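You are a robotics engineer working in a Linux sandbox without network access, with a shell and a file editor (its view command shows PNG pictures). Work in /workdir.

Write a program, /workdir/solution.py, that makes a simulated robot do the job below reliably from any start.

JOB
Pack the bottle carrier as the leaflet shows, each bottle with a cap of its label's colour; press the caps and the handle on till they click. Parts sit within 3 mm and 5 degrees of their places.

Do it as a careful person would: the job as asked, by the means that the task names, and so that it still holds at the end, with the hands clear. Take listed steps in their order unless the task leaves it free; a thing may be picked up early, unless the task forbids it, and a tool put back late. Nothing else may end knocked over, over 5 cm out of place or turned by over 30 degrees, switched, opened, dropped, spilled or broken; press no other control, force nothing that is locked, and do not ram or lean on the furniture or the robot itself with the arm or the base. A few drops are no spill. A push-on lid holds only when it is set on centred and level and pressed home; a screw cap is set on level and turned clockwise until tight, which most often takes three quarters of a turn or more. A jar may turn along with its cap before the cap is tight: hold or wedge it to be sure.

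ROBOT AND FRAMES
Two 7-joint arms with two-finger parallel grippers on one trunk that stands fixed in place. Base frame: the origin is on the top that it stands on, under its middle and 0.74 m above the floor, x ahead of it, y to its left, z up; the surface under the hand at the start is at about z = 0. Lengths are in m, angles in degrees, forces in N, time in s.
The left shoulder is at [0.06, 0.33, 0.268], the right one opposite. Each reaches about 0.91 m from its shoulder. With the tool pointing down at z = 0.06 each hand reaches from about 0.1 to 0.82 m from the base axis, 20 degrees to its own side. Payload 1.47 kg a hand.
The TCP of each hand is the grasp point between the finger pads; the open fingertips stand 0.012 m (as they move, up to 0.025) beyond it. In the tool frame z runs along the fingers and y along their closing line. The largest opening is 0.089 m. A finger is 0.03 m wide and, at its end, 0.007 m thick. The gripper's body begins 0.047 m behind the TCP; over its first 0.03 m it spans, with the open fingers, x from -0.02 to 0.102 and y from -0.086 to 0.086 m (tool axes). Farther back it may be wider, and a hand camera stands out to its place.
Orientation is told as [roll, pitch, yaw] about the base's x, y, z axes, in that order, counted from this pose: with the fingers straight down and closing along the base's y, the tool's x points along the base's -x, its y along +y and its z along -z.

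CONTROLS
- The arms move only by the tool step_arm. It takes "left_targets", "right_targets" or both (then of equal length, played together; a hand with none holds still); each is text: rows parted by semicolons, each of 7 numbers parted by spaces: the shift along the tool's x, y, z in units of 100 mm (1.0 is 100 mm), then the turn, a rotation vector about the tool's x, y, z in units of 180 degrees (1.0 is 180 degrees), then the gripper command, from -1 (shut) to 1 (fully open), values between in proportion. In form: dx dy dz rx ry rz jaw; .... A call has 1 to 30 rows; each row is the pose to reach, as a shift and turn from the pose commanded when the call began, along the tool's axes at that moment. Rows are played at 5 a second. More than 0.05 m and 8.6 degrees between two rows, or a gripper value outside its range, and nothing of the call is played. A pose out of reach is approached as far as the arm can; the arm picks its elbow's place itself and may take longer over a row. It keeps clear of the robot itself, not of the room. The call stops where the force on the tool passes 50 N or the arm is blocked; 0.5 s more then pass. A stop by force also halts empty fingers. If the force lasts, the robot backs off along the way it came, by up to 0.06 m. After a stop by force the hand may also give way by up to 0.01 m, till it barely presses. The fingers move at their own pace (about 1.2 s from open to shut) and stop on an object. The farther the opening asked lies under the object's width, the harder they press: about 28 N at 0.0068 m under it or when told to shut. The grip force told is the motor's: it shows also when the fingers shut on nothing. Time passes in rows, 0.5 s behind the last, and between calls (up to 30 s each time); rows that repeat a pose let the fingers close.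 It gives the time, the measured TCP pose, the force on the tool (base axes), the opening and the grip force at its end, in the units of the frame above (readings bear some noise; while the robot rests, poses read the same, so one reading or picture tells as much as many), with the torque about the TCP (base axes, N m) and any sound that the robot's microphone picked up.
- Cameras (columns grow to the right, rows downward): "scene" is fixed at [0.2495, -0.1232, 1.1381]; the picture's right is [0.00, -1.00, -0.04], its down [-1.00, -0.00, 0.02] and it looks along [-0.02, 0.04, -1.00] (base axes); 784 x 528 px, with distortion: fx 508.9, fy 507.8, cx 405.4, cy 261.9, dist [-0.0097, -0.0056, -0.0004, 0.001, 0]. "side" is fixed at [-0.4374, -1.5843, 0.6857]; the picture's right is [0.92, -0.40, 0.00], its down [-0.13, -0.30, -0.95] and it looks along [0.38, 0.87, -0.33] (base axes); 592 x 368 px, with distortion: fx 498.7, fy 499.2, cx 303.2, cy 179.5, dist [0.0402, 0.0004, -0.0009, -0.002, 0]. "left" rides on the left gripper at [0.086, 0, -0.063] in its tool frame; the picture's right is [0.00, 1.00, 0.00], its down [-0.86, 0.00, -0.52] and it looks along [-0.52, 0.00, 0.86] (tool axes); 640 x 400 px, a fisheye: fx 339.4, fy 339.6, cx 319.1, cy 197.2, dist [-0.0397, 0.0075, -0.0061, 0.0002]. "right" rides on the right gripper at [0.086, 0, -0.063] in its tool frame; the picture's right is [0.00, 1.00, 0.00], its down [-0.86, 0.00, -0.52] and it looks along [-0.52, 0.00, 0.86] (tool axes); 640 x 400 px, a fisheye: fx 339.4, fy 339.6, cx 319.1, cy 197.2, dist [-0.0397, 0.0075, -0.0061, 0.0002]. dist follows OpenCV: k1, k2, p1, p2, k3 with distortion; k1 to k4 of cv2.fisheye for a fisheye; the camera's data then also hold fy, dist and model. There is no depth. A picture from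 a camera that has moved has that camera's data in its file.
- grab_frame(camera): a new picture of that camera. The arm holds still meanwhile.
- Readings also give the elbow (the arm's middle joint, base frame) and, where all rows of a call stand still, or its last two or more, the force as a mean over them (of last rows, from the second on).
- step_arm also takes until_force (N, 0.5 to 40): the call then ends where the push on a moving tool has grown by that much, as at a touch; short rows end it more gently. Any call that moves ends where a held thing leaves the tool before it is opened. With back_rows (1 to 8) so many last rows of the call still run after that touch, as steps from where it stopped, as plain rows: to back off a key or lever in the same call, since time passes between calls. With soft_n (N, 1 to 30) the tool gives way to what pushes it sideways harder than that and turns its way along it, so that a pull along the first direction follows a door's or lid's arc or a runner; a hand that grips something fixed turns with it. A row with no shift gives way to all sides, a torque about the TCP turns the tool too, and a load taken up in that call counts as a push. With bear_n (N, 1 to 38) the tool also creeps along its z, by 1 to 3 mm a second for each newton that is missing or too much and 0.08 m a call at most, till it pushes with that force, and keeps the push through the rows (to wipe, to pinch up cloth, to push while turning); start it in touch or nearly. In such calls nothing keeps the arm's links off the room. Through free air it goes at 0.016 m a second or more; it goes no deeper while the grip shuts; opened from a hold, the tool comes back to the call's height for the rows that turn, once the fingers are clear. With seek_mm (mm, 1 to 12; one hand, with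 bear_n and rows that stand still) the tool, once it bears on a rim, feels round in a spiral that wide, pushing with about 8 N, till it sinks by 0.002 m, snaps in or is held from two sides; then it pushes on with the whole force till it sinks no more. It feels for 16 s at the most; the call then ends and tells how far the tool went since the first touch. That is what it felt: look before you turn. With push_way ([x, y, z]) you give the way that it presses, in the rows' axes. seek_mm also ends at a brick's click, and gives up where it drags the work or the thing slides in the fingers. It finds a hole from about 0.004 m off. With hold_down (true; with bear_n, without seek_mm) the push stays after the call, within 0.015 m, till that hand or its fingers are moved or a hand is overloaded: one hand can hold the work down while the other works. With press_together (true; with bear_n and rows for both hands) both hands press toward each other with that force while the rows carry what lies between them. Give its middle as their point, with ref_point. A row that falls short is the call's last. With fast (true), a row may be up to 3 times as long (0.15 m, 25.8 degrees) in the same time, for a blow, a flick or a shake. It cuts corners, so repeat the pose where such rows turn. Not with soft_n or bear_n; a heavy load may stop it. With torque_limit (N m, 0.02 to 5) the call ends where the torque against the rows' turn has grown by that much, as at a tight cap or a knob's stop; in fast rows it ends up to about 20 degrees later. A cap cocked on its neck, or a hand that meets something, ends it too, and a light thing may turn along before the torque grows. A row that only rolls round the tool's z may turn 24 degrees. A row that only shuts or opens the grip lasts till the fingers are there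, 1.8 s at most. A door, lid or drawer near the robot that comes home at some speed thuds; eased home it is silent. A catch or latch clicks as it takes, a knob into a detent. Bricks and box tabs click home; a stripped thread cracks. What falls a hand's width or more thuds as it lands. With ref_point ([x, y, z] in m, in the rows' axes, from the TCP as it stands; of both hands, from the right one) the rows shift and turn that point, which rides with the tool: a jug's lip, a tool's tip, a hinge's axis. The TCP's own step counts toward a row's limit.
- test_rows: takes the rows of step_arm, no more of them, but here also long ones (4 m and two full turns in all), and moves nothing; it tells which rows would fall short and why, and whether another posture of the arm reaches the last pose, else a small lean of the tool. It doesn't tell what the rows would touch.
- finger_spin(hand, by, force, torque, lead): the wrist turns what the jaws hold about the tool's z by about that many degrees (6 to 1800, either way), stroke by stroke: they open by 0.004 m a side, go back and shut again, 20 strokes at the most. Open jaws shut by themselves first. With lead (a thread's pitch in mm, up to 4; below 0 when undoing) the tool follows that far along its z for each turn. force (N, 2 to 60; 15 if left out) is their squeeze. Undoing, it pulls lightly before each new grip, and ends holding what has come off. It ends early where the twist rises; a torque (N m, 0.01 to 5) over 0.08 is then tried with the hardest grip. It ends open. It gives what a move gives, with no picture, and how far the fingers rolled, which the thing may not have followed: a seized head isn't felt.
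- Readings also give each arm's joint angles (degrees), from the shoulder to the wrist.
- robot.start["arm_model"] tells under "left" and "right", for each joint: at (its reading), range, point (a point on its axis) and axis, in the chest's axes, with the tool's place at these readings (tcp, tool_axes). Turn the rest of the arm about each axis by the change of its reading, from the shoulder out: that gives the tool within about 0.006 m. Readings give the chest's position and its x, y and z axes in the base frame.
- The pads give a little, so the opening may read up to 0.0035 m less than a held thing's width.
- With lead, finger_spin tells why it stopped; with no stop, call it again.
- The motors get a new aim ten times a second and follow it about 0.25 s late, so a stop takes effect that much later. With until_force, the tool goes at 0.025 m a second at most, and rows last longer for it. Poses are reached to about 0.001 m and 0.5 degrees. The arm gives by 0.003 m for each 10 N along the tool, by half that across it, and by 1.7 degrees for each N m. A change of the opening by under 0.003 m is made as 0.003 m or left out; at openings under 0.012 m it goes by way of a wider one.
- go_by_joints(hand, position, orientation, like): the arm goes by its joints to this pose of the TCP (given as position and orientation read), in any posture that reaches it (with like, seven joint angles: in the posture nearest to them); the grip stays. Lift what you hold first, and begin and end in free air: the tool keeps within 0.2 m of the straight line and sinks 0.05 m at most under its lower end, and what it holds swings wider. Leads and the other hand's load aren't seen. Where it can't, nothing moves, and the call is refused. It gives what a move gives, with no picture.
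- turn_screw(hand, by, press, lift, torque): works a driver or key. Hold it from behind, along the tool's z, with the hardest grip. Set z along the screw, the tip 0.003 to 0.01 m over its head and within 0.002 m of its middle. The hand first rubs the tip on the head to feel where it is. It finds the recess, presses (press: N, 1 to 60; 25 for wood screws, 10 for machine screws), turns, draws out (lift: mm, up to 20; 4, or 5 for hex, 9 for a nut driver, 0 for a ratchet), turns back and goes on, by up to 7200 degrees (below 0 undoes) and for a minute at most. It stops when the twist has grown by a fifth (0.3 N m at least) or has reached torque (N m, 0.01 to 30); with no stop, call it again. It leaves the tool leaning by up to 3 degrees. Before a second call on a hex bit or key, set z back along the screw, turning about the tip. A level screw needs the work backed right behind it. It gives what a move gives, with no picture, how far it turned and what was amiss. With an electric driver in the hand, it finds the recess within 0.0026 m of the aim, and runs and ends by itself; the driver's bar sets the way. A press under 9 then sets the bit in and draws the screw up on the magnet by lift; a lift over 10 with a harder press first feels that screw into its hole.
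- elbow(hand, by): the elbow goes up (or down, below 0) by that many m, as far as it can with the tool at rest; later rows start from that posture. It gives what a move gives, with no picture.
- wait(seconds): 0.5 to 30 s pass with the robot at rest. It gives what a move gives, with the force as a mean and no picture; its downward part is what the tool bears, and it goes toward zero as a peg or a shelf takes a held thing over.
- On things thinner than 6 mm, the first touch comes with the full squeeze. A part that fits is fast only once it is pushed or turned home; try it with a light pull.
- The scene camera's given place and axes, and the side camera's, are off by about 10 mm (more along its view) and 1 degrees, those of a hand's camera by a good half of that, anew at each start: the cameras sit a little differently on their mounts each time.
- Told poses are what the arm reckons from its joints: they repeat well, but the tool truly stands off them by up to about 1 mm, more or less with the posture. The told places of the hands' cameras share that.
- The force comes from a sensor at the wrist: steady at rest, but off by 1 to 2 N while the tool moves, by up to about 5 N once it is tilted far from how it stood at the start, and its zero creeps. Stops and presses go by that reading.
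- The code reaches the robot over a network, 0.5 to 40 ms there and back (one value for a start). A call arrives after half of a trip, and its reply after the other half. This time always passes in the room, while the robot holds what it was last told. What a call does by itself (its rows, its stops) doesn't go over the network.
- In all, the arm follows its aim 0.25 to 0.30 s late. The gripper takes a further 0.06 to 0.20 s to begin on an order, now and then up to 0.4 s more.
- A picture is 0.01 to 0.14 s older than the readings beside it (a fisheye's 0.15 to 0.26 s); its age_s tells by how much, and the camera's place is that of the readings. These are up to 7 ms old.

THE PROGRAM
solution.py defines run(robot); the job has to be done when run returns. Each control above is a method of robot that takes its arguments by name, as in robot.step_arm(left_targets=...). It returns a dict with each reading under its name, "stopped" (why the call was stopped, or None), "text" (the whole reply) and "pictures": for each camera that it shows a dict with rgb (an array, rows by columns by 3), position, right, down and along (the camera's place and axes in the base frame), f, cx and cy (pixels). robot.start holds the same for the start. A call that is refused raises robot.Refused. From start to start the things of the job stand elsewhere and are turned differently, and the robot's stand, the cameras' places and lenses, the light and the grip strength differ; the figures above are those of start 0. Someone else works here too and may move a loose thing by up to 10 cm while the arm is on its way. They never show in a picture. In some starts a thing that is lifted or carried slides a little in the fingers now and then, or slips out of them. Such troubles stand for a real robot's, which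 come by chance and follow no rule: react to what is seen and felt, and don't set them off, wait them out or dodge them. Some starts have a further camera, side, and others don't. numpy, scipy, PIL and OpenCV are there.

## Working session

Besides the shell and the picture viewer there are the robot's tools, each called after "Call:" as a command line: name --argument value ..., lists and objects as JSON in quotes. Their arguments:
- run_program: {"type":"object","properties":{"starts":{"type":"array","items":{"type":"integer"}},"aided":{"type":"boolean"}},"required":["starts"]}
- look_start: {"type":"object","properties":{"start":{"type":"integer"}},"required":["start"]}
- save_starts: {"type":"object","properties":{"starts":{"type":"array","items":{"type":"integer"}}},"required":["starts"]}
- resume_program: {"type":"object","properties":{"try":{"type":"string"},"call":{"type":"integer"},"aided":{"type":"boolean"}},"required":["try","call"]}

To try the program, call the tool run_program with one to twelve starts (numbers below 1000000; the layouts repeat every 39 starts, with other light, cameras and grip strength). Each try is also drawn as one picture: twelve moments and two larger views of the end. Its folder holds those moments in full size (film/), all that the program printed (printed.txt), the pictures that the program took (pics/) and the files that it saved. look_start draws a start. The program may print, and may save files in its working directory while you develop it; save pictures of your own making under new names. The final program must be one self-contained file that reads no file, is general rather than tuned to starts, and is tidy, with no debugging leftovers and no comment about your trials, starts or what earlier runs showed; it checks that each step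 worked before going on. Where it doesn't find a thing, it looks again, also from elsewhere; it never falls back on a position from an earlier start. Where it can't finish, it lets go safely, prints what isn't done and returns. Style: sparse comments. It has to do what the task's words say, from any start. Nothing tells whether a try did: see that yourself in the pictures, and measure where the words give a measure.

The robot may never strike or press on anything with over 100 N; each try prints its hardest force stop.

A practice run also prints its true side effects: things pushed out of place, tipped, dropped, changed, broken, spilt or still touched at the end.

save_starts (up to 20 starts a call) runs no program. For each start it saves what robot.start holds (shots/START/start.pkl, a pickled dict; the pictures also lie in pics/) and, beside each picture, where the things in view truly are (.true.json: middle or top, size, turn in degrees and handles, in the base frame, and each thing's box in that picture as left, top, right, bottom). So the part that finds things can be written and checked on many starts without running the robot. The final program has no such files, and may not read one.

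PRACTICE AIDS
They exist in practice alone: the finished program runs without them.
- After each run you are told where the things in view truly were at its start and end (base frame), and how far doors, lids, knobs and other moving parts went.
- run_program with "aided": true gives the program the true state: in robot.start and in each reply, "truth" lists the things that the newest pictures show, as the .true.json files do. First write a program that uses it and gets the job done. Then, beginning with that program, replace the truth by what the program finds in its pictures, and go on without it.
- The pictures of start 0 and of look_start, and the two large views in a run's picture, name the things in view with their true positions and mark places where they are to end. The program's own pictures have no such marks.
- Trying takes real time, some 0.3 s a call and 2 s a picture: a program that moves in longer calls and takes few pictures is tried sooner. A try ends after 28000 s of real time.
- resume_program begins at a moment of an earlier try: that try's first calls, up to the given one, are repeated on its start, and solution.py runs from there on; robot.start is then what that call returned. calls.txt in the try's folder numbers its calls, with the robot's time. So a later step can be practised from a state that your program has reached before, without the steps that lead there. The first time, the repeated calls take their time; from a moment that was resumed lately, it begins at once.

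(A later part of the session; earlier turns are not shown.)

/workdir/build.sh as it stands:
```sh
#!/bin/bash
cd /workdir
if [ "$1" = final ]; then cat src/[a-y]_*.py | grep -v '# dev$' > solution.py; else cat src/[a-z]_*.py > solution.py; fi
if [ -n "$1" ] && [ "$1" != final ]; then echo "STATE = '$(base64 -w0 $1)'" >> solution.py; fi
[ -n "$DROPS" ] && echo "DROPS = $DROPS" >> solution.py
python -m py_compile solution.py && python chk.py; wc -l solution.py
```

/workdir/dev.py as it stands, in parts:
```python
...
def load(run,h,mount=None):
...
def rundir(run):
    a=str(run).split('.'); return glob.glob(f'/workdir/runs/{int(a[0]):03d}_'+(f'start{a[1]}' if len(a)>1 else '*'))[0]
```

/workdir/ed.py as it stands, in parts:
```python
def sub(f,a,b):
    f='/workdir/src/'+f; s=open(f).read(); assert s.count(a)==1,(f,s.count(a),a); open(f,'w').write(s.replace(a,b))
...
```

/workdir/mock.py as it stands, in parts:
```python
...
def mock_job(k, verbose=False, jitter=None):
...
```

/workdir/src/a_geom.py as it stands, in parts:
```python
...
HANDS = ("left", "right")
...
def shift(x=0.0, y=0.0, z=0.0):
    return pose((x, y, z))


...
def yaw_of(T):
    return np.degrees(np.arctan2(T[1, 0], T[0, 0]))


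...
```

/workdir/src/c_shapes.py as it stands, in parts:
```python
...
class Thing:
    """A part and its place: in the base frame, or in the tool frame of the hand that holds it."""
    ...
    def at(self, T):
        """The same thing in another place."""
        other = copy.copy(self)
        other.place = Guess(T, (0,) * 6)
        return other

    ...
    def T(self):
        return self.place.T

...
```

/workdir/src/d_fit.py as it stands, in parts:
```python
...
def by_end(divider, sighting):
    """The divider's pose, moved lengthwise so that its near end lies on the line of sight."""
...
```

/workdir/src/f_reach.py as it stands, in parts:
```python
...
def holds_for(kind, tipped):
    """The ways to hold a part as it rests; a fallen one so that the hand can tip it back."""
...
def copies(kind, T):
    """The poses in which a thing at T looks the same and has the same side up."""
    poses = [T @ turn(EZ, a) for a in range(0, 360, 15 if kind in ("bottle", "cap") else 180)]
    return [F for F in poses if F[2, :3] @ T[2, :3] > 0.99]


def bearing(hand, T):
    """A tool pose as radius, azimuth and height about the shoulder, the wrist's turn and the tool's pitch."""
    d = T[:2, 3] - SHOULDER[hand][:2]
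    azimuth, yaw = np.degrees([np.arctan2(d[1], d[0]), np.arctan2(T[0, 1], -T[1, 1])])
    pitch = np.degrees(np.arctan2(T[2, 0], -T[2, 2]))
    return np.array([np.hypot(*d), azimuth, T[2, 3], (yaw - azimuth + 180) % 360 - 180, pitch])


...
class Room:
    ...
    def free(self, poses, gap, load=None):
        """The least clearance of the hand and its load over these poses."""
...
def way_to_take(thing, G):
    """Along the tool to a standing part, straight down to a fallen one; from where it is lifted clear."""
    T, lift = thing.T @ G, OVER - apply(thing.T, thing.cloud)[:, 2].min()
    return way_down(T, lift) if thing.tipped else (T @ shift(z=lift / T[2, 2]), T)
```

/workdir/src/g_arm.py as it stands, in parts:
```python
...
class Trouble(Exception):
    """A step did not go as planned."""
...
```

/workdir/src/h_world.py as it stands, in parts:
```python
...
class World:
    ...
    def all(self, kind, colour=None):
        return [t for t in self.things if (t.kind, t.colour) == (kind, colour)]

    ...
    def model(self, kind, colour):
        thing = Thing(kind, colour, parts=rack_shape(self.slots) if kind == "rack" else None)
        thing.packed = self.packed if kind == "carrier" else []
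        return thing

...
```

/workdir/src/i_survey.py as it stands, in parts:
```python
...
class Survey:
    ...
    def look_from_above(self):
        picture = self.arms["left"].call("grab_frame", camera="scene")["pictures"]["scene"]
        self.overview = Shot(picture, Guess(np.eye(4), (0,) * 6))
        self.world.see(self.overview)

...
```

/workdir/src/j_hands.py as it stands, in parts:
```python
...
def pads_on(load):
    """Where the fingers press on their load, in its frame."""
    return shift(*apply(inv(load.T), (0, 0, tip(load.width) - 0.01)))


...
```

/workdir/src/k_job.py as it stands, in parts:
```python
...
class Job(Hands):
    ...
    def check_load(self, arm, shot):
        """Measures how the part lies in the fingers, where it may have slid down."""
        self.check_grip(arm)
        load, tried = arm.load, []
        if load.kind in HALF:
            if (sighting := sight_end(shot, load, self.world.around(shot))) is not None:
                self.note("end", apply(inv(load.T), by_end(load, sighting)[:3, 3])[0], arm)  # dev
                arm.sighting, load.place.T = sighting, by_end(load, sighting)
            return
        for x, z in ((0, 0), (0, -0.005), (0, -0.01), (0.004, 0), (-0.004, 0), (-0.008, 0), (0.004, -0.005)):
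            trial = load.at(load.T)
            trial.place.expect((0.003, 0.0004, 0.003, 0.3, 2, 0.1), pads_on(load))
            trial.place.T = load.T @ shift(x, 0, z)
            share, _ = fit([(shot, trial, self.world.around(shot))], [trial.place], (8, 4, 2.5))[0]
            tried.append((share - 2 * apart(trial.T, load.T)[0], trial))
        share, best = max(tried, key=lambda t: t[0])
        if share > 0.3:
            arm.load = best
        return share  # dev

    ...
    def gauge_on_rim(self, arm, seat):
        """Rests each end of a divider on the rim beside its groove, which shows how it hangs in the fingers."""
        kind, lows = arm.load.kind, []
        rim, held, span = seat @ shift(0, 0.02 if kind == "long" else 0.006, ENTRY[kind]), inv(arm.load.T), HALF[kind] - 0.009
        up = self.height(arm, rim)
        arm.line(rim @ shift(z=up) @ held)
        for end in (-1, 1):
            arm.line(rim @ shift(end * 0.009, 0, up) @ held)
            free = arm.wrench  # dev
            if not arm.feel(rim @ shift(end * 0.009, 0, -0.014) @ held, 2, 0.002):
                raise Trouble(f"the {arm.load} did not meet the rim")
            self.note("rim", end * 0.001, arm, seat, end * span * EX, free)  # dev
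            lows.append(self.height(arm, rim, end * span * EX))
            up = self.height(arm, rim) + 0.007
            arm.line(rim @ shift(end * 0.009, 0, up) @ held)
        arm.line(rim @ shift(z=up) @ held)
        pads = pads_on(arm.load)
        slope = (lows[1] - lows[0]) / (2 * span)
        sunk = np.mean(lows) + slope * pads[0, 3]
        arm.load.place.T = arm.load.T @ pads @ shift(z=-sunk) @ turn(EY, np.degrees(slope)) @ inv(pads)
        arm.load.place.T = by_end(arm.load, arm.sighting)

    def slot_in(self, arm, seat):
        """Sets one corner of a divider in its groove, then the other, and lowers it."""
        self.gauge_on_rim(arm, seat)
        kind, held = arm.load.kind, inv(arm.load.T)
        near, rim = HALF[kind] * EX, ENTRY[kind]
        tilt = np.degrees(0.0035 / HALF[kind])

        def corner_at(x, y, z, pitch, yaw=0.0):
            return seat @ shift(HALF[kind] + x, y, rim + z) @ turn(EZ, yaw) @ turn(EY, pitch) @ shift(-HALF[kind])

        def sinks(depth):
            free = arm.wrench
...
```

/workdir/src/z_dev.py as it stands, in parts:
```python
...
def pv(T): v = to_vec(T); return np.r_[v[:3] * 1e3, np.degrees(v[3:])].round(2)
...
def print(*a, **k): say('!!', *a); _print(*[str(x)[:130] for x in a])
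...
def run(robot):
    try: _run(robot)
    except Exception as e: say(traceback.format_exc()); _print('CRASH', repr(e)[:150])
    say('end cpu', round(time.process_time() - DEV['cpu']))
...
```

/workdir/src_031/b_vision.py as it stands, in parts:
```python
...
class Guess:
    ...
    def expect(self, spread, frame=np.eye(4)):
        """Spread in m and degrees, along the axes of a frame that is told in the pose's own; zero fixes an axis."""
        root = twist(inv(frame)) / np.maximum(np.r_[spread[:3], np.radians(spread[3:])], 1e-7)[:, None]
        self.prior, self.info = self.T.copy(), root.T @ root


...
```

```bash
cd /workdir; cat ed.py; cat > e.py <<'E'
from ed import *
sub('k_job','''        for x, z in ((0, 0), (0, -0.005), (0, -0.01), (0.004, 0), (-0.004, 0), (-0.008, 0), (0.004, -0.005)):
            trial = load.at(load.T)
            trial.place.expect((0.003, 0.0004, 0.003, 0.3, 2, 0.1), pads_on(load))
            trial.place.T = load.T @ shift(x, 0, z)
''','''        loose = 0.05 if load.kind == "cap" else 1  # a cap is too small to show its distance, and too light to swing
        for x, z in ((0, 0), (0, -0.005), (0, -0.01), (0.004, 0), (-0.004, 0), (-0.008, 0), (0.004, -0.005)):
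            trial = load.at(load.T)
            trial.place.expect((0.003 * loose, 0.0004, 0.003, 0.3, 2 * loose, 0.1), pads_on(load))
            trial.place.T = load.T @ shift(x * loose, 0, z)
''')
sub('k_job','''        arm.load.place.T = by_end(arm.load, arm.sighting)

''','''        arm.load.place.T = by_end(arm.load, arm.sighting)
        return abs(slope) < 0.05

''')
sub('k_job','''which shows how it hangs in the fingers."""''','''which shows how it hangs in the fingers.

        Tells whether it hung level enough for that to be sure."""''')
sub('k_job','''        self.gauge_on_rim(arm, seat)
''','''        if not any(self.gauge_on_rim(arm, seat) for _ in range(3)):
            raise Trouble(f"the {arm.load} does not hang level")
''')
E
python e.py; ./build.sh | tail -1; grep -H "left the tool\|left the fingers\|LOST" runs/0{1,2,3}*/log.txt 2>/dev/null | grep -v "034_\|035_\|036_" | cut -c1-130
```

```text
def sub(f,a,b):
    f='/workdir/src/'+f; s=open(f).read(); assert s.count(a)==1,(f,s.count(a),a); open(f,'w').write(s.replace(a,b))
def between(f,a,b,new):
    f='/workdir/src/'+f; s=open(f).read(); assert s.count(a)==1,(f,s.count(a),a); i=s.index(a); j=s.index(b,i+len(a)) if b else len(s); open(f,'w').write(s[:i]+new+s[j:])
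2156 solution.py
runs/028_start33/log.txt:[69 t97 p13] !! long divider: the long divider left the fingers
runs/028_start33/log.txt:[125 t176 p19] !! short divider: the short divider left the fingers
runs/031_start25/log.txt:[397 t580 p54] !! green cap: the left arm stopped: stopped in row 6 (left hand): the held thing left the 
runs/031_start25/log.txt:[403 t585 p55] LOST green cap [413.72  66.3  200.45] 0.0 None
runs/031_start25/log.txt:[403 t585 p55] !! green cap: the green cap left the fingers
runs/033_start25/log.txt:[83 t110 p17] !! long divider: the right arm stopped: stopped in row 5 (right hand): the held thing left 
runs/037_start28/log.txt:[138 t191 p22] !! short divider: the right arm stopped: stopped in row 5 (right hand): the held thing lefTraceback (most recent call last):
  File "/workdir/e.py", line 2, in <module>
    sub('k_job','''        for x, z in ((0, 0), (0, -0.005), (0, -0.01), (0.004, 0), (-0.004, 0), (-0.008, 0), (0.004, -0.005)):
    ~~~^^^^^^^^^^^^^^^^^^^^^^^^^^^^^^^^^^^^^^^^^^^^^^^^^^^^^^^^^^^^^^^^^^^^^^^^^^^^^^^^^^^^^^^^^^^^^^^^^^^^^^^^^^^^^^^^^^^^^^^^^
                trial = load.at(load.T)
                ^^^^^^^^^^^^^^^^^^^^^^^
    ...<6 lines>...
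                trial.place.T = load.T @ shift(x * loose, 0, z)
                ^^^^^^^^^^^^^^^^^^^^^^^^^^^^^^^^^^^^^^^^^^^^^^^
    ''')
    ^^^^
  File "/workdir/ed.py", line 2, in sub
    f='/workdir/src/'+f; s=open(f).read(); assert s.count(a)==1,(f,s.count(a),a); open(f,'w').write(s.replace(a,b))
                           ~~~~^^^
FileNotFoundError: [Errno 2] No such file or directory: '/workdir/src/k_job'
```

```bash
cd /workdir; sed -i "s#f='/workdir/src/'+f;#f='/workdir/src/'+f.replace('.py','')+'.py';#" ed.py; python e.py; ./build.sh | tail -1; grep -B1 -A3 "held thing" runs/037_start28/calls.txt runs/033_start25/calls.txt | cut -c1-400 | head -20; sed -n '138,139p' runs/037_start28/calls.txt | cut -c1-600
```

```text
2161 solution.py
138 190.8 s step_arm
139 191.6 s step_arm
```

Call:
run_program --starts '[29,30,31,32,34,35,36,37,38]'

```text
start 29: the program ran to its end; ended at 895 s after 611 calls; force stops 0; side effects: none; picture: runs/038_start29/film.png
truly, at the start (base frame, m): wooden bottle carrier middle [0.291, -0.041, 0.089], turned -90.0 degrees; long divider middle [0.398, -0.298, 0.038], turned -69.0 degrees; short divider middle [0.324, -0.327, 0.038], turned -69.0 degrees; short divider middle [0.361, -0.312, 0.038], turned -69.0 degrees; oil bottle middle [0.116, -0.05, 0.063], turned 139.0 degrees; oil bottle middle [0.137, 0.228, 0.063], turned -128.0 degrees; vinegar bottle middle [0.344, 0.392, 0.063], turned 35.0 degrees; vinegar bottle middle [0.193, 0.121, 0.063], turned -94.0 degrees; must bottle middle [0.217, 0.26, 0.063], turned 27.0 degrees; must bottle middle [0.327, 0.104, 0.063], turned -174.0 degrees; green bottle cap middle [0.453, -0.406, 0.014], turned 114.0 degrees; green bottle cap middle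 [0.305, -0.225, 0.014], turned -85.0 degrees; red bottle cap middle [0.167, -0.273, 0.014], turned -69.0 degrees; red bottle cap middle [0.213, -0.334, 0.014], turned 176.0 degrees; blue bottle cap middle [0.42, -0.027, 0.014], turned -59.0 degrees; blue bottle cap middle [0.24, -0.409, 0.014], turned 178.0 degrees
truly, at the end (base frame, m): wooden bottle carrier middle [0.295, -0.041, 0.089], turned -89.0 degrees; long divider middle [0.295, -0.041, 0.038], turned 91.0 degrees; short divider middle [0.295, -0.017, 0.038], turned 1.0 degrees; short divider middle [0.296, -0.065, 0.038], turned 1.0 degrees; oil bottle middle [0.27, 0.008, 0.071], turned 125.0 degrees; oil bottle middle [0.318, 0.007, 0.071], turned -143.0 degrees; vinegar bottle middle [0.319, -0.04, 0.071], turned -25.0 degrees; vinegar bottle middle [0.27, -0.042, 0.071], turned -138.0 degrees; must bottle middle [0.321, -0.089, 0.071], turned -48.0 degrees; must bottle middle [0.27, -0.091, 0.071], turned 82.0 degrees; green bottle cap middle [0.318, 0.007, 0.124], turned -155.0 degrees; green bottle cap middle [0.27, 0.008, 0.124], turned -100.0 degrees; red bottle cap middle [0.319, -0.04, 0.124], turned -40.0 degrees; red bottle cap middle [0.27, -0.042, 0.124], turned -137.0 degrees; blue bottle cap middle [0.27, -0.091, 0.124], turned -29.0 degrees; blue bottle cap middle [0.321, -0.089, 0.124], turned -100.0 degrees
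The carrier is packed.

start 30: the program ran to its end; ended at 943 s after 635 calls; force stops 0; side effects: none; picture: runs/038_start30/film.png
truly, at the start (base frame, m): wooden bottle carrier middle [0.231, -0.035, 0.089], turned -54.0 degrees; long divider middle [0.481, -0.141, 0.038], turned -88.0 degrees; short divider middle [0.401, -0.144, 0.038], turned -88.0 degrees; short divider middle [0.441, -0.142, 0.038], turned -88.0 degrees; oil bottle middle [0.311, 0.149, 0.063], turned -139.0 degrees; oil bottle middle [0.461, 0.351, 0.063], turned 4.0 degrees; vinegar bottle middle [0.3, 0.484, 0.063], turned 169.0 degrees; vinegar bottle middle [0.136, 0.142, 0.063], turned -111.0 degrees; must bottle middle [0.19, 0.354, 0.063], turned 28.0 degrees; must bottle middle [0.407, 0.441, 0.063], turned 92.0 degrees; green bottle cap middle [0.33, -0.201, 0.014], turned 43.0 degrees; green bottle cap middle [0.501, -0.253, 0.014], turned 137.0 degrees; red bottle cap middle [0.258, -0.268, 0.014], turned 74.0 degrees; red bottle cap middle [0.056, -0.141, 0.014], turned 11.0 degrees; blue bottle cap middle [0.473, 0.052, 0.014], turned 144.0 degrees; blue bottle cap middle [0.396, -0.011, 0.014], turned -169.0 degrees
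truly, at the end (base frame, m): wooden bottle carrier middle [0.233, -0.033, 0.089], turned -54.0 degrees; long divider middle [0.233, -0.033, 0.038], turned -54.0 degrees; short divider middle [0.218, -0.013, 0.038], turned 36.0 degrees; short divider middle [0.247, -0.052, 0.038], turned -144.0 degrees; oil bottle middle [0.183, -0.008, 0.071], turned -102.0 degrees; oil bottle middle [0.224, 0.02, 0.071], turned -35.0 degrees; vinegar bottle middle [0.212, -0.047, 0.071], turned 70.0 degrees; vinegar bottle middle [0.252, -0.019, 0.071], turned -104.0 degrees; must bottle middle [0.281, -0.057, 0.071], turned -56.0 degrees; must bottle middle [0.241, -0.086, 0.071], turned 53.0 degrees; green bottle cap middle [0.183, -0.008, 0.124], turned 35.0 degrees; green bottle cap middle [0.224, 0.02, 0.124], turned 128.0 degrees; red bottle cap middle [0.212, -0.047, 0.124], turned 140.0 degrees; red bottle cap middle [0.252, -0.019, 0.124], turned 32.0 degrees; blue bottle cap middle [0.281, -0.057, 0.124], turned 162.0 degrees; blue bottle cap middle [0.241, -0.086, 0.124], turned -103.0 degrees
blue bottle: the left hand fell short
The carrier is packed.

start 31: the program ran to its end; ended at 1027 s after 688 calls; force stops 0; side effects: none; picture: runs/038_start31/film.png
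truly, at the start (base frame, m): wooden bottle carrier middle [0.295, 0.1, 0.089], turned -90.0 degrees; long divider middle [0.349, -0.121, 0.038], turned -57.0 degrees; short divider middle [0.282, -0.165, 0.038], turned -57.0 degrees; short divider middle [0.316, -0.143, 0.038], turned -57.0 degrees; oil bottle middle [0.137, 0.195, 0.063], turned 89.0 degrees; oil bottle middle [0.374, 0.379, 0.063], turned -81.0 degrees; vinegar bottle middle [0.299, 0.413, 0.063], turned -125.0 degrees; vinegar bottle middle [0.188, 0.309, 0.063], turned -86.0 degrees; must bottle middle [0.14, 0.511, 0.063], turned -124.0 degrees; must bottle middle [0.139, 0.076, 0.063], turned 27.0 degrees; green bottle cap middle [0.451, -0.249, 0.014], turned -106.0 degrees; green bottle cap middle [0.061, -0.084, 0.014], turned 137.0 degrees; red bottle cap middle [0.203, -0.19, 0.014], turned -104.0 degrees; red bottle cap middle [0.108, -0.208, 0.014], turned -172.0 degrees; blue bottle cap middle [0.424, -0.015, 0.014], turned 153.0 degrees; blue bottle cap middle [0.268, -0.038, 0.014], turned -116.0 degrees
truly, at the end (base frame, m): wooden bottle carrier middle [0.299, 0.099, 0.089], turned -90.0 degrees; long divider middle [0.299, 0.099, 0.038], turned -90.0 degrees; short divider middle [0.298, 0.074, 0.038], turned 0.0 degrees; short divider middle [0.299, 0.123, 0.038], turned 0.0 degrees; oil bottle middle [0.324, 0.146, 0.071], turned 104.0 degrees; oil bottle middle [0.274, 0.147, 0.071], turned 143.0 degrees; vinegar bottle middle [0.275, 0.099, 0.071], turned 115.0 degrees; vinegar bottle middle [0.323, 0.099, 0.071], turned -116.0 degrees; must bottle middle [0.324, 0.049, 0.071], turned 72.0 degrees; must bottle middle [0.275, 0.049, 0.071], turned 42.0 degrees;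 green bottle cap middle [0.274, 0.147, 0.124], turned -32.0 degrees; green bottle cap middle [0.324, 0.146, 0.124], turned -38.0 degrees; red bottle cap middle [0.275, 0.099, 0.124], turned -96.0 degrees; red bottle cap middle [0.323, 0.099, 0.124], turned 125.0 degrees; blue bottle cap middle [0.275, 0.049, 0.124], turned 152.0 degrees; blue bottle cap middle [0.324, 0.049, 0.124], turned 20.0 degrees
green cap: the green bottle is not where it was
green cap: the green bottle is not where it was
green cap: the green bottle is not where it was
The carrier is packed.

start 32: the program ran to its end; ended at 953 s after 654 calls; force stops 0; side effects: none; picture: runs/038_start32/film.png
truly, at the start (base frame, m): wooden bottle carrier middle [0.331, 0.065, 0.089], turned 6.0 degrees; long divider middle [0.353, -0.229, 0.038], turned -97.0 degrees; short divider middle [0.273, -0.218, 0.038], turned -97.0 degrees; short divider middle [0.313, -0.223, 0.038], turned -97.0 degrees; oil bottle middle [0.37, 0.479, 0.063], turned -122.0 degrees; oil bottle middle [0.258, 0.314, 0.063], turned -164.0 degrees; vinegar bottle middle [0.468, 0.285, 0.063], turned 101.0 degrees; vinegar bottle middle [0.453, 0.365, 0.063], turned 177.0 degrees; must bottle middle [0.089, 0.108, 0.063], turned 118.0 degrees; must bottle middle [0.33, 0.206, 0.063], turned -18.0 degrees; green bottle cap middle [0.087, -0.196, 0.014], turned -18.0 degrees; green bottle cap middle [0.189, 0.201, 0.014], turned 95.0 degrees; red bottle cap middle [0.306, -0.102, 0.014], turned 128.0 degrees; red bottle cap middle [0.12, -0.105, 0.014], turned 60.0 degrees; blue bottle cap middle [0.4, -0.157, 0.014], turned -166.0 degrees; blue bottle cap middle [0.358, -0.067, 0.014], turned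 -94.0 degrees
truly, at the end (base frame, m): wooden bottle carrier middle [0.33, 0.065, 0.089], turned 6.0 degrees; long divider middle [0.331, 0.066, 0.038], turned -174.0 degrees; short divider middle [0.355, 0.068, 0.038], turned 96.0 degrees; short divider middle [0.306, 0.063, 0.038], turned -84.0 degrees; oil bottle middle [0.377, 0.094, 0.071], turned -175.0 degrees; oil bottle middle [0.381, 0.046, 0.071], turned -142.0 degrees; vinegar bottle middle [0.333, 0.041, 0.071], turned 17.0 degrees; vinegar bottle middle [0.328, 0.09, 0.071], turned -163.0 degrees; must bottle middle [0.284, 0.036, 0.071], turned 169.0 degrees; must bottle middle [0.28, 0.085, 0.071], turned 48.0 degrees; green bottle cap middle [0.381, 0.046, 0.124], turned -47.0 degrees; green bottle cap middle [0.377, 0.094, 0.124], turned 87.0 degrees; red bottle cap middle [0.328, 0.09, 0.124], turned 134.0 degrees; red bottle cap middle [0.333, 0.041, 0.124], turned 33.0 degrees; blue bottle cap middle [0.28, 0.085, 0.124], turned -142.0 degrees; blue bottle cap middle [0.284, 0.036, 0.124], turned -103.0 degrees
handle: the handle did not go in
The carrier is packed.

start 34: the program ran to its end; ended at 968 s after 643 calls; force stops 0; side effects: none; picture: runs/038_start34/film.png
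truly, at the start (base frame, m): wooden bottle carrier middle [0.267, -0.023, 0.089], turned 84.0 degrees; long divider middle [0.403, -0.191, 0.038], turned -60.0 degrees; short divider middle [0.333, -0.231, 0.038], turned -60.0 degrees; short divider middle [0.368, -0.211, 0.038], turned -60.0 degrees; oil bottle middle [0.413, 0.305, 0.063], turned 69.0 degrees; oil bottle middle [0.376, 0.054, 0.063], turned 122.0 degrees; vinegar bottle middle [0.315, 0.284, 0.063], turned 162.0 degrees; vinegar bottle middle [0.159, -0.021, 0.063], turned 72.0 degrees; must bottle middle [0.195, 0.251, 0.063], turned 51.0 degrees; must bottle middle [0.115, 0.049, 0.063], turned -177.0 degrees; green bottle cap middle [0.169, -0.256, 0.014], turned 25.0 degrees; green bottle cap middle [0.3, -0.387, 0.014], turned 170.0 degrees; red bottle cap middle [0.147, -0.112, 0.014], turned -26.0 degrees; red bottle cap middle [0.211, -0.359, 0.014], turned -124.0 degrees; blue bottle cap middle [0.145, 0.153, 0.014], turned -8.0 degrees; blue bottle cap middle [0.397, -0.057, 0.014], turned -29.0 degrees
truly, at the end (base frame, m): wooden bottle carrier middle [0.27, -0.022, 0.089], turned 84.0 degrees; long divider middle [0.27, -0.022, 0.038], turned 84.0 degrees; short divider middle [0.272, 0.002, 0.038], turned -6.0 degrees; short divider middle [0.267, -0.047, 0.038], turned -6.0 degrees; oil bottle middle [0.299, 0.023, 0.071], turned 18.0 degrees; oil bottle middle [0.251, 0.029, 0.071], turned 131.0 degrees; vinegar bottle middle [0.246, -0.02, 0.071], turned 66.0 degrees; vinegar bottle middle [0.294, -0.025, 0.071], turned 82.0 degrees; must bottle middle [0.29, -0.075, 0.071], turned 119.0 degrees; must bottle middle [0.241, -0.068, 0.071], turned -168.0 degrees; green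 bottle cap middle [0.299, 0.023, 0.124], turned -41.0 degrees; green bottle cap middle [0.251, 0.029, 0.124], turned -114.0 degrees; red bottle cap middle [0.246, -0.02, 0.124], turned -51.0 degrees; red bottle cap middle [0.294, -0.025, 0.124], turned -39.0 degrees; blue bottle cap middle [0.29, -0.075, 0.124], turned 128.0 degrees; blue bottle cap middle [0.241, -0.068, 0.124], turned -8.0 degrees
blue cap: the blue cap is not where it was
The carrier is packed.

start 35: the program ran to its end; ended at 852 s after 558 calls; force stops 0; side effects: none; picture: runs/038_start35/film.png
truly, at the start (base frame, m): wooden bottle carrier middle [0.243, 0.093, 0.089], turned -32.0 degrees; long divider middle [0.442, -0.108, 0.038], turned -79.0 degrees; short divider middle [0.364, -0.124, 0.038], turned -79.0 degrees; short divider middle [0.403, -0.116, 0.038], turned -79.0 degrees; oil bottle middle [0.402, 0.306, 0.063], turned 95.0 degrees; oil bottle middle [0.302, 0.307, 0.063], turned 69.0 degrees; vinegar bottle middle [0.197, 0.351, 0.063], turned 46.0 degrees; vinegar bottle middle [0.423, 0.111, 0.063], turned 73.0 degrees; must bottle middle [0.405, 0.467, 0.063], turned -30.0 degrees; must bottle middle [0.521, 0.483, 0.063], turned 109.0 degrees; green bottle cap middle [0.422, 0.038, 0.014], turned 104.0 degrees; green bottle cap middle [0.288, -0.036, 0.014], turned -142.0 degrees; red bottle cap middle [0.356, -0.222, 0.014], turned 122.0 degrees; red bottle cap middle [0.097, -0.059, 0.014], turned -37.0 degrees; blue bottle cap middle [0.098, -0.005, 0.014], turned -66.0 degrees; blue bottle cap middle [0.265, -0.152, 0.014], turned 65.0 degrees
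truly, at the end (base frame, m): wooden bottle carrier middle [0.184, 0.063, 0.089], turned -35.0 degrees; long divider middle [0.184, 0.063, 0.038], turned -35.0 degrees; short divider middle [0.164, 0.077, 0.038], turned -125.0 degrees; short divider middle [0.204, 0.049, 0.038], turned -125.0 degrees; oil bottle middle [0.13, 0.072, 0.071], turned 29.0 degrees; oil bottle middle [0.157, 0.112, 0.071], turned 48.0 degrees; vinegar bottle middle [0.198, 0.082, 0.071], turned -94.0 degrees; vinegar bottle middle [0.17, 0.043, 0.071], turned 53.0 degrees; must bottle middle [0.238, 0.054, 0.071], turned -125.0 degrees; must bottle middle [0.211, 0.015, 0.071], turned 90.0 degrees; green bottle cap middle [0.13, 0.072, 0.124], turned 68.0 degrees; green bottle cap middle [0.157, 0.112, 0.124], turned -133.0 degrees; red bottle cap middle [0.17, 0.043, 0.124], turned 102.0 degrees; red bottle cap middle [0.198, 0.082, 0.124], turned -118.0 degrees; blue bottle cap middle [0.098, -0.005, 0.014], turned -66.0 degrees; blue bottle cap middle [0.211, 0.015, 0.124], turned 75.0 degrees
blue cap: no hand can take the blue cap
blue cap: no hand can take the blue cap
blue cap: no hand can take the blue cap
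blue cap: no hand can take the blue cap
blue cap: no hand can take the blue cap
blue cap: no hand can take the blue cap
blue cap: no hand can take the blue cap
blue cap: no hand can take the blue cap
blue cap: no hand can take the blue cap
Stopped: the blue cap could not be packed
Not done: blue cap, handle

start 36: the program ran to its end; ended at 918 s after 633 calls; force stops 0; side effects: none; picture: runs/038_start36/film.png
truly, at the start (base frame, m): wooden bottle carrier middle [0.295, -0.1, 0.089], turned -90.0 degrees; long divider middle [0.358, -0.364, 0.038], turned -111.0 degrees; short divider middle [0.284, -0.336, 0.038], turned -111.0 degrees; short divider middle [0.321, -0.35, 0.038], turned -111.0 degrees; oil bottle middle [0.418, -0.193, 0.063], turned -160.0 degrees; oil bottle middle [0.397, -0.086, 0.063], turned 157.0 degrees; vinegar bottle middle [0.287, 0.047, 0.063], turned 154.0 degrees; vinegar bottle middle [0.187, 0.127, 0.063], turned -152.0 degrees; must bottle middle [0.154, 0.264, 0.063], turned -91.0 degrees; must bottle middle [0.338, 0.122, 0.063], turned 130.0 degrees; green bottle cap middle [0.169, -0.025, 0.014], turned -130.0 degrees; green bottle cap middle [0.312, -0.503, 0.014], turned 139.0 degrees; red bottle cap middle [0.252, -0.241, 0.014], turned 148.0 degrees; red bottle cap middle [0.196, -0.376, 0.014], turned 132.0 degrees; blue bottle cap middle [0.194, -0.107, 0.014], turned 22.0 degrees; blue bottle cap middle [0.129, -0.504, 0.014], turned -89.0 degrees
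truly, at the end (base frame, m): wooden bottle carrier middle [0.297, -0.1, 0.089], turned -90.0 degrees; long divider middle [0.296, -0.1, 0.038], turned -90.0 degrees; short divider middle [0.296, -0.125, 0.038], turned 180.0 degrees; short divider middle [0.297, -0.076, 0.038], turned 0.0 degrees; oil bottle middle [0.273, -0.051, 0.071], turned -113.0 degrees; oil bottle middle [0.32, -0.051, 0.071], turned -128.0 degrees; vinegar bottle middle [0.272, -0.1, 0.071], turned -177.0 degrees; vinegar bottle middle [0.32, -0.1, 0.071], turned -139.0 degrees; must bottle middle [0.319, -0.15, 0.071], turned -16.0 degrees; must bottle middle [0.272, -0.149, 0.071], turned 99.0 degrees; green bottle cap middle [0.32, -0.051, 0.124], turned -100.0 degrees; green bottle cap middle [0.273, -0.051, 0.124], turned -131.0 degrees; red bottle cap middle [0.32, -0.1, 0.124], turned -136.0 degrees; red bottle cap middle [0.272, -0.1, 0.124], turned -169.0 degrees; blue bottle cap middle [0.272, -0.149, 0.124], turned -69.0 degrees; blue bottle cap middle [0.319, -0.15, 0.124], turned 31.0 degrees
green cap: the green cap is not where it was
The carrier is packed.

start 37: the program ran to its end; ended at 933 s after 644 calls; force stops 0; side effects: none; picture: runs/038_start37/film.png
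truly, at the start (base frame, m): wooden bottle carrier middle [0.271, 0.083, 0.089], turned 8.0 degrees; long divider middle [0.38, -0.073, 0.038], turned -106.0 degrees; short divider middle [0.303, -0.05, 0.038], turned -106.0 degrees; short divider middle [0.342, -0.061, 0.038], turned -106.0 degrees; oil bottle middle [0.345, 0.283, 0.063], turned 54.0 degrees; oil bottle middle [0.173, 0.371, 0.063], turned -88.0 degrees; vinegar bottle middle [0.289, 0.206, 0.063], turned -26.0 degrees; vinegar bottle middle [0.25, 0.283, 0.063], turned -82.0 degrees; must bottle middle [0.11, 0.436, 0.063], turned 21.0 degrees; must bottle middle [0.107, 0.212, 0.063], turned 55.0 degrees; green bottle cap middle [0.224, -0.049, 0.014], turned 14.0 degrees; green bottle cap middle [0.117, 0.029, 0.014], turned 59.0 degrees; red bottle cap middle [0.26, -0.242, 0.014], turned -73.0 degrees; red bottle cap middle [0.389, -0.192, 0.014], turned 118.0 degrees; blue bottle cap middle [0.559, -0.096, 0.014], turned 4.0 degrees; blue bottle cap middle [0.409, 0.081, 0.014], turned -160.0 degrees
truly, at the end (base frame, m): wooden bottle carrier middle [0.272, 0.08, 0.089], turned 8.0 degrees; long divider middle [0.272, 0.08, 0.038], turned 8.0 degrees; short divider middle [0.296, 0.084, 0.038], turned -82.0 degrees; short divider middle [0.248, 0.077, 0.038], turned -82.0 degrees; oil bottle middle [0.317, 0.111, 0.071], turned 47.0 degrees; oil bottle middle [0.324, 0.062, 0.071], turned 129.0 degrees; vinegar bottle middle [0.269, 0.104, 0.071], turned 26.0 degrees; vinegar bottle middle [0.275, 0.056, 0.071], turned -150.0 degrees; must bottle middle [0.226, 0.049, 0.071], turned -46.0 degrees; must bottle middle [0.221, 0.098, 0.071], turned 153.0 degrees; green bottle cap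 middle [0.317, 0.111, 0.124], turned 23.0 degrees; green bottle cap middle [0.323, 0.062, 0.124], turned 67.0 degrees; red bottle cap middle [0.275, 0.056, 0.124], turned -21.0 degrees; red bottle cap middle [0.269, 0.104, 0.124], turned 136.0 degrees; blue bottle cap middle [0.221, 0.098, 0.124], turned -22.0 degrees; blue bottle cap middle [0.226, 0.049, 0.124], turned -137.0 degrees
The carrier is packed.

start 38: the program ran to its end; ended at 932 s after 628 calls; force stops 0; side effects: none; picture: runs/038_start38/film.png
truly, at the start (base frame, m): wooden bottle carrier middle [0.289, 0.281, 0.089], turned 9.0 degrees; long divider middle [0.471, 0.019, 0.038], turned -81.0 degrees; short divider middle [0.392, 0.007, 0.038], turned -81.0 degrees; short divider middle [0.431, 0.013, 0.038], turned -81.0 degrees; oil bottle middle [0.374, 0.404, 0.063], turned -158.0 degrees; oil bottle middle [0.072, 0.501, 0.063], turned -46.0 degrees; vinegar bottle middle [0.173, 0.528, 0.063], turned -159.0 degrees; vinegar bottle middle [0.438, 0.275, 0.063], turned -50.0 degrees; must bottle middle [0.542, 0.459, 0.063], turned 81.0 degrees; must bottle middle [0.45, 0.609, 0.063], turned 113.0 degrees; green bottle cap middle [0.14, -0.036, 0.014], turned -161.0 degrees; green bottle cap middle [0.261, 0.015, 0.014], turned -57.0 degrees; red bottle cap middle [0.473, 0.183, 0.014], turned 39.0 degrees; red bottle cap middle [0.102, 0.132, 0.014], turned 6.0 degrees; blue bottle cap middle [0.187, -0.047, 0.014], turned 69.0 degrees; blue bottle cap middle [0.273, 0.17, 0.014], turned -93.0 degrees
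truly, at the end (base frame, m): wooden bottle carrier middle [0.29, 0.279, 0.089], turned 9.0 degrees; long divider middle [0.29, 0.279, 0.038], turned 9.0 degrees; short divider middle [0.314, 0.283, 0.038], turned -81.0 degrees; short divider middle [0.266, 0.275, 0.038], turned -81.0 degrees; oil bottle middle [0.335, 0.311, 0.071], turned 166.0 degrees; oil bottle middle [0.342, 0.263, 0.071], turned -112.0 degrees; vinegar bottle middle [0.285, 0.303, 0.071], turned 167.0 degrees; vinegar bottle middle [0.294, 0.256, 0.071], turned -71.0 degrees; must bottle middle [0.247, 0.247, 0.071], turned 31.0 degrees; must bottle middle [0.237, 0.295, 0.071], turned 107.0 degrees; green bottle cap middle [0.342, 0.263, 0.124], turned -107.0 degrees; green bottle cap middle [0.335, 0.311, 0.124], turned 12.0 degrees; red bottle cap middle [0.285, 0.303, 0.124], turned 95.0 degrees; red bottle cap middle [0.294, 0.256, 0.124], turned 45.0 degrees; blue bottle cap middle [0.237, 0.295, 0.124], turned 124.0 degrees; blue bottle cap middle [0.247, 0.247, 0.124], turned -69.0 degrees
The carrier is packed.
```

```bash
cd /workdir; grep -E "see |go_over|prepare|!!" runs/038_start35/log.txt | cut -c1-170 | sed -n '8,60p'; ls runs/038_start35/ | grep state | tr '\n' ' '; grep -B7 -A5 "fell short" runs/038_start30/log.txt | cut -c1-150; grep -B5 -A3 "not where" runs/038_start31/log.txt | grep -v elbow | cut -c1-150
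```

```text
[88 t119 p16] prepare None lea(502,178) car(184,65) rac(403,-116) gbot(305,311) gbot(402,308) rbot(422,112) bbot(409,477) bbot(524,482) gcap(422,39) gcap(288,-36) bcap(26
[92 t123 p17] go_over ===== long divider left lon(442,-108) direct [  0.61 -50.38   0.07 -28.25  30.  ]
[137 t187 p21] go_over ===== short divider left sho(363,-123) direct [  0.57 -57.19   0.07 -21.76  -0.  ]
[179 t249 p25] go_over ===== short divider left sho(402,-117) direct [  0.59 -53.62   0.07 -24.9   -0.  ]
[223 t312 p29] see left ~bbot(404,468)10
[223 t312 p29] go_over ===== green bottle left gbot(402,306) direct [ 0.34 -4.01  0.13  3.83  0.  ]
[250 t352 p33] go_over ===== green bottle left gbot(302,307) direct [ 0.24 -5.39  0.13  5.01  0.  ]
[276 t393 p37] go_over ===== red bottle left rbot(422,111) direct [  0.42 -31.12   0.13   1.13   0.  ]
[302 t434 p41] go_over ===== red bottle left rbot(197,350) direct [  0.14   8.64   0.13   6.4  -10.  ]
[333 t482 p45] go_over ===== blue bottle left bbot(520,483) direct [ 0.49 18.42  0.13 -3.44  0.  ]
[364 t529 p49] go_over ===== blue bottle left bbot(404,467) direct [ 0.37 21.75  0.13 -6.73  0.  ]
[390 t573 p53] go_over ===== green cap left gcap(423,39) direct [  0.47 -38.75   0.03  -6.19   0.  ]
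[416 t612 p57] go_over ===== green cap left gcap(288,-36) direct [  0.43 -57.98   0.03  12.98 -10.  ]
[442 t651 p61] go_over ===== red cap left rcap(356,-221) direct [  0.63 -61.72   0.03   1.78   0.  ]
[468 t690 p65] go_over ===== red cap left rcap(96,-60) direct [  0.39 -84.32   0.03  84.32 -10.  ]
[500 t741 p69] go_over ===== blue cap left bcap(266,-152) direct [  0.52 -66.9    0.03   6.92  -0.  ]
[529 t785 p72] !! blue cap: no hand can take the blue cap
[535 t800 p73] see None +bcap(111,-8)
[537 t800 p73] !! blue cap: no hand can take the blue cap
[538 t800 p74] see None +bcap(111,-8)
[540 t800 p74] !! blue cap: no hand can take the blue cap
[541 t800 p75] see None +bcap(111,-9)
[543 t800 p75] !! blue cap: no hand can take the blue cap
[544 t800 p76] see None +bcap(111,-9)
[546 t800 p76] !! blue cap: no hand can take the blue cap
[547 t800 p77] see None +bcap(111,-9)
[549 t800 p77] !! blue cap: no hand can take the blue cap
[550 t800 p78] see None +bcap(111,-8)
[552 t800 p78] !! blue cap: no hand can take the blue cap
[553 t800 p79] see None +bcap(111,-9)
[555 t800 p79] !! blue cap: no hand can take the blue cap
[556 t800 p80] see None +bcap(111,-8)
[558 t800 p80] !! blue cap: no hand can take the blue cap
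[558 t800 p80] !! Stopped: the blue cap could not be packed
[558 t800 p80] !! Not done: blue cap, handle
state133.pkl state175.pkl state218.pkl state245.pkl state272.pkl state297.pkl state324.pkl state359.pkl state386.pkl state412.pkl state438.pkl state464.pkl state496.pkl state529.pkl state537.pkl state540.pkl state543.pkl state546.pkl state549.pkl state552.pkl state555.pkl state88.pkl [361 t534 p47] go_to_seat [  0.45 -66.72   0.21  42.55   0.41]
[364 t541 p47]    push 0.0 at [-1.14 -0.19  2.2 ] rot [ 0.24 -0.19 -0.34] F [0.35 0.93 0.  ] M [ 0.08 -0.03 -0.01]
[365 t543 p47] grip 0.027 0.0272 0.0
[366 t544 p47] pack blue bottle
[371 t552 p48] go_over ===== blue bottle left bbot(190,353) direct [ 0.13 10.08  0.13  4.93 -0.  ]
[375 t561 p49] measure blue bottle [-0.21  0.6   0.32 -0.   -0.01  0.  ]
[378 t565 p49] grip 0 0.0188 27.8
[381 t568 p49] !! blue bottle: the left hand fell short
[381 t568 p49] pack blue bottle
[382 t568 p49] grip 0 0.0188 27.8
[385 t574 p49]    elbow left 0.3 [0.05, 0.37, 0.563]
[388 t577 p50] check_load 0.75 [  0.86   0.34 125.95  -0.03  -0.09   0.  ] 0.0188
[392 t584 p51] check_load 0.8 [  1.14   0.34 125.57  -0.08   0.     0.  ] 0.0188
[417 t623 p57] measure green cap [-1.02  0.17  0.39  0.    0.   -0.  ]
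[420 t627 p57] grip 0 0.0236 28.0
[425 t633 p58] check_load 0.7 [-11.28  -0.14  34.43  -0.02 -29.91  -0.01] 0.0236
[429 t638 p59] check_load 0.45 [-11.38  -0.11  34.54  -0.04 -29.91  -0.01] 0.0236
[429 t638 p59] measure carrier [ 0.87  0.18 -0.18  0.   -0.03 -0.14]
[429 t638 p59] !! green cap: the green bottle is not where it was
[429 t638 p59] pack green cap
[430 t639 p59] grip 0 0.0236 27.9
[435 t642 p60] check_load 0.62 [-11.47  -0.23  34.59   0.02 -29.92   0.  ] 0.0236
[439 t647 p61] check_load 0.45 [-11.56  -0.18  34.74   0.02 -29.92   0.  ] 0.0236
[439 t647 p61] measure carrier [ 0.82  0.15 -0.45  0.02  0.04 -0.13]
[439 t647 p61] !! green cap: the green bottle is not where it was
[439 t647 p61] pack green cap
[440 t648 p61] grip 0 0.0236 28.0
[445 t651 p62] check_load 0.69 [-11.61  -0.43  34.72   0.01 -29.93   0.  ] 0.0236
[449 t656 p63] check_load 0.45 [-11.69  -0.26  34.89   0.01 -29.92   0.  ] 0.0236
[449 t656 p63] measure carrier [ 0.72  0.62 -0.42  0.01  0.04  0.01]
[449 t656 p63] !! green cap: the green bottle is not where it was
[449 t656 p63] pack green cap
[450 t657 p63] grip 0 0.0236 28.0
```

View /workdir/runs/038_start35/film.png

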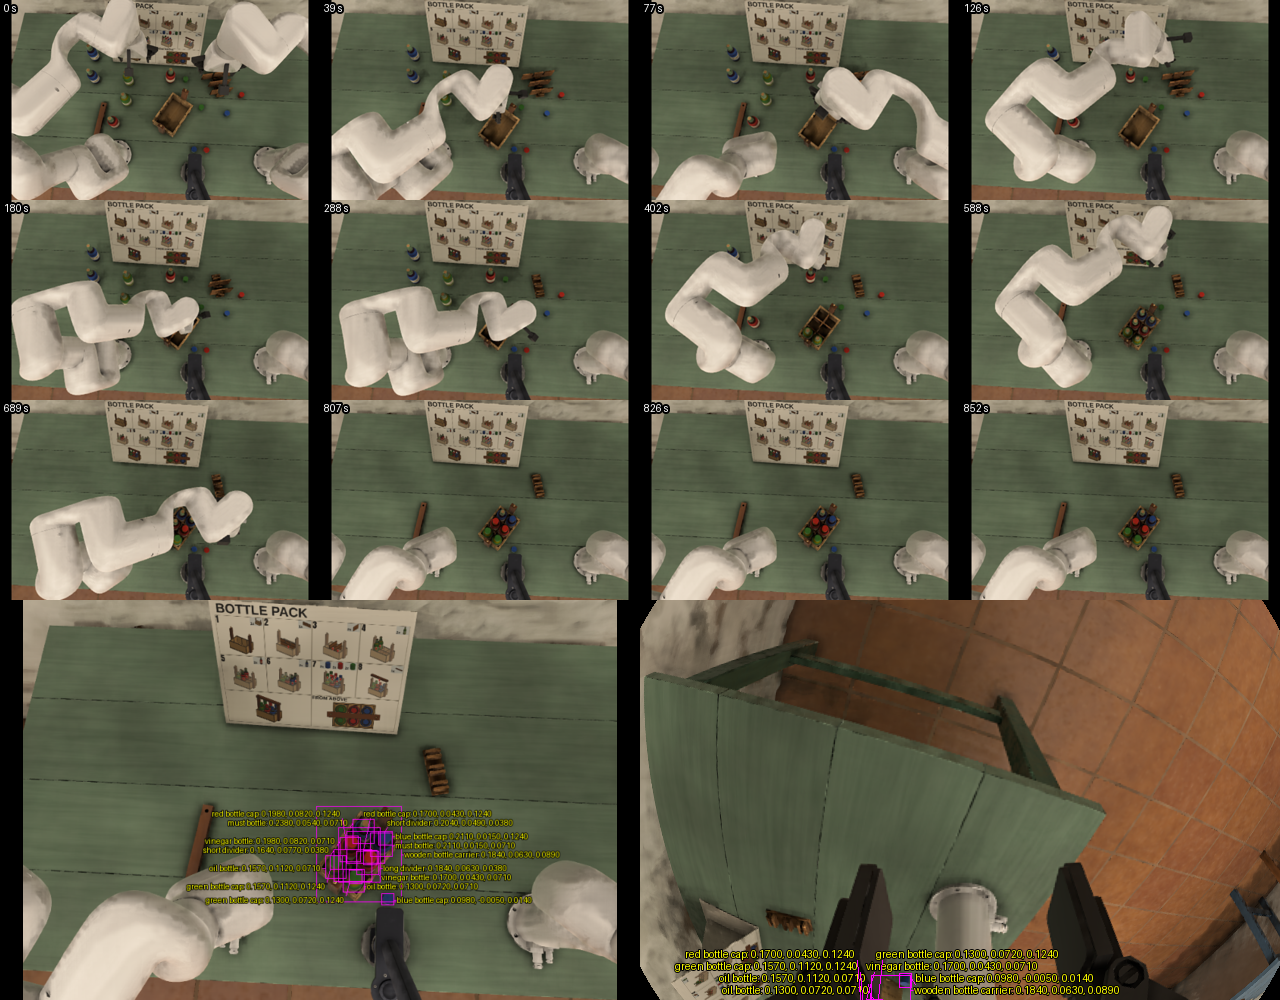

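```bash
cd /workdir; sed -n '/\[529 /,/\[537 /p' runs/038_start35/log.txt | cut -c1-250; cat mock.py
```

```text
[529 t785 p72]    height 2.9
[529 t785 p72] pack blue cap
[529 t785 p72] !! blue cap: no hand can take the blue cap
[529 t785 p72] pack blue cap
[535 t800 p73] see None +bcap(111,-8)
[536 t800 p73]    test_rows right hand would fall short: row 30 (row 30: the arm would meet the robot's body; short by 0.218 m and 0.0 degrees; another posture of the arm reaches
[537 t800 p73]    test_rows right hand would fall short: row 30 (row 30: the arm would meet the robot's body; short by 0.218 m and 0.0 degrees; another posture of the arm reaches
from dev import *
import dev, types
LAY=pickle.load(open('/workdir/lay.pkl','rb'))
class Refused(Exception): pass
def mock_job(k, verbose=False, jitter=None):
    st=pickle.load(open(f'/workdir/shots/{k}/start.pkl','rb'))
    rb=types.SimpleNamespace(start=st,Refused=Refused)
    j=Job(rb); w=j.world; j.order=COLOURS; j.stats=dict(rows=0,parks=0,wall=9,apart=9)
    for kind,c,T in LAY[k]:
        if jitter is not None and kind=='carrier': T=shift(*jitter)@T
        if kind=='short': continue
        if kind=='long':
            sh=[U for q,_,U in LAY[k] if q=='short'][0]; T=planar(*T[:2,3],yaw_of(T))
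            if apply(inv(T),sh[:3,3])[1]>0: T=T@turn(EZ,180)
            kind,T='rack',T@shift(y=-0.04)
        t=w.model(kind,c).at(T); t.merit=1; w.things.append(t)
        if kind=='leaflet':
            wall=T@inv(LEAN)@shift(y=0.22); ahead=-apply(inv(wall),list(SHOULDER.values()))[:,1].max(); w.wall=wall@shift(y=max(0,0.16-ahead))
    for a in j.arms.values(): a.shot=Shot(st['pictures'][a.hand],a.mount,a.hand,a.pose,a.gap); a.job=j; a.reply=dict(a.reply)
    return j
def play(self,path,**o):
    self.parked=False; j=self.job; j.stats['rows']+=len(path)+3; b=self.bearing[3]
    for T in path:
        n=bearing(self.hand,T)[3]; b=n+360*round((b-n)/360)
    j.stats['apart']=min(j.stats['apart'],self.off_other(path)); j.stats['wall']=min(j.stats['wall'],min(Room.off_wall(types.SimpleNamespace(hand=self.hand,wall=j.world.wall),T) for T in path))
    T=self.aim=path[-1]; r=self.reply; h=self.hand
    r[h+'_position']=T[:3,3]; r[h+'_orientation']=Rotation.from_matrix(T[:3,:3]@DOWN).as_euler('xyz',degrees=True)
    r[h+'_joint angles']=[0]*6+[b*self.sense[6]]; r[h+'_elbow']=bones(h,T)[1]; r[h+'_finger_gap']=self.opening or getattr(self,'want',None) or 0
    return False
Arm.play=play
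Arm.call=lambda self,c,**k: dict(self.reply,text='')
def look(self): self.job.checked+=self.job.world.things; return self.preview(self.aim)
Arm.look=look
Survey.look=lambda self,arm: arm.look()
def lfa(self): self.overview=Shot(self.robot.start['pictures']['scene'],Guess(np.eye(4),(0,)*6))
Survey.look_from_above=lfa
World.follow=lambda *a: True
dev.measure=lambda shot,thing,*a: thing.T
dev.sight_end=lambda *a: None
dev.seat_camera=lambda s: None
dev.fit=lambda *a: None
Job.check_load=lambda *a: None
Job.slot_in=lambda self,arm,seat: arm.line(shift(z=LET_GO[arm.load.kind])@seat@inv(arm.load.T))
Job.push_in=lambda self,arm,seat,n: arm.line(seat@inv(arm.load.T))
Job.press_home=lambda self,arm,step: self.press(arm,apply(step.T,({'long': 0.012, 'short': 0.025}.get(step.kind, 0), 0, HEIGHT[step.kind])),8) is not None
_take=Job.take
def take(self,step):
    r,d=_take(self,step); self.log.append(f"{r.hand[0]}{bearing(r.hand,r.aim)[4]:.0f}"+'*'*(not d)); return r,d
Job.take=take
_go=Job.go_over
def go_over(self,step):
    r=_go(self,step); r[0].want=r[2].width; return r
Job.go_over=go_over
_lg=Job.let_go
def let_go(self,arm,*x):
    _lg(self,arm,*x)
    for a in self.arms.values(): a.want=None
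Job.let_go=let_go
def one(k,jitter=None):
    j=mock_job(k,jitter=jitter); j.log=[]; t0=time.time(); msg='ok'
    try:
        j.prepare()
        for step in steps_for(COLOURS):
            msg=str(step); j.try_step(step,0)
        for a in j.arms.values(): j.park(a)
        msg='ok'
    except Trouble as t: msg='FAIL '+msg+': '+str(t)
    return j,f"{k:2d} {msg} rows {j.stats['rows']} wall {j.stats['wall']:.3f} apart {j.stats['apart']:.2f} {time.time()-t0:.0f}s "+' '.join(j.log)
def two(k): return one(k)[1]
if __name__=='__main__':
    from multiprocessing import Pool
    ks=[int(a) for a in sys.argv[1:]] or range(39)
    for r in Pool(2).imap(two,ks): print(r,flush=True)
```

```bash
cd /workdir; cat >> mock.py <<'E'
def from_state(run,n):
    st=pickle.load(open(rundir(run)+f'/state{n}.pkl','rb')); j=mock_job(int(run.split('.')[1])%39); w=j.world; j.log=[]
    w.slots,w.wall,w.due=st['slots'],st['wall'],st['due']; w.packed+=[Thing(k,c,T) for k,c,T,_ in st['packed']]; w.things=[w.model(k,c).at(T) for k,c,T,_ in st['things']]
    for h,a in j.arms.items():
        d=st['arms'][h]; a.reply=dict(d['reply']); a.aim,a.opening,a.parked=d['aim'],d['opening'],d['parked']
    j.look_from_above(); return j
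E
python - <<'E'
s=open('/workdir/mock.py').read(); i=s.index("if __name__"); k=s.index("def from_state"); open('/workdir/mock.py','w').write(s[:i]+s[k:]+s[i:k])
E
cat > t48.py <<'E'
from mock import *
j=from_state('38.35',529); w=j.world; cap=w.all('cap','blue')[0]; print(pv(cap.T))
for hand in HANDS:
  room=w.room(hand,cap)
  for hold in holds_for('cap',0):
    out=[]
    for F in copies('cap',cap.T):
        way=way_to_take(cap.at(F),hold.G); fr=room.free([way[1]],0.039); s=max(map(room.strain,way))
        if fr>-0.004: out.append(f"{yaw_of(F):.0f}:{fr*1e3:.0f}/{s:.0f}")
    print(hand,round(bearing(hand,cap.T@hold.G)[4]),out)
E
python t48.py
```

```text
Traceback (most recent call last):
  File "/workdir/t48.py", line 2, in <module>
    j=from_state('38.35',529); w=j.world; cap=w.all('cap','blue')[0]; print(pv(cap.T))
                                              ~~~~~~~~~~~~~~~~~~~^^^
IndexError: list index out of range
```

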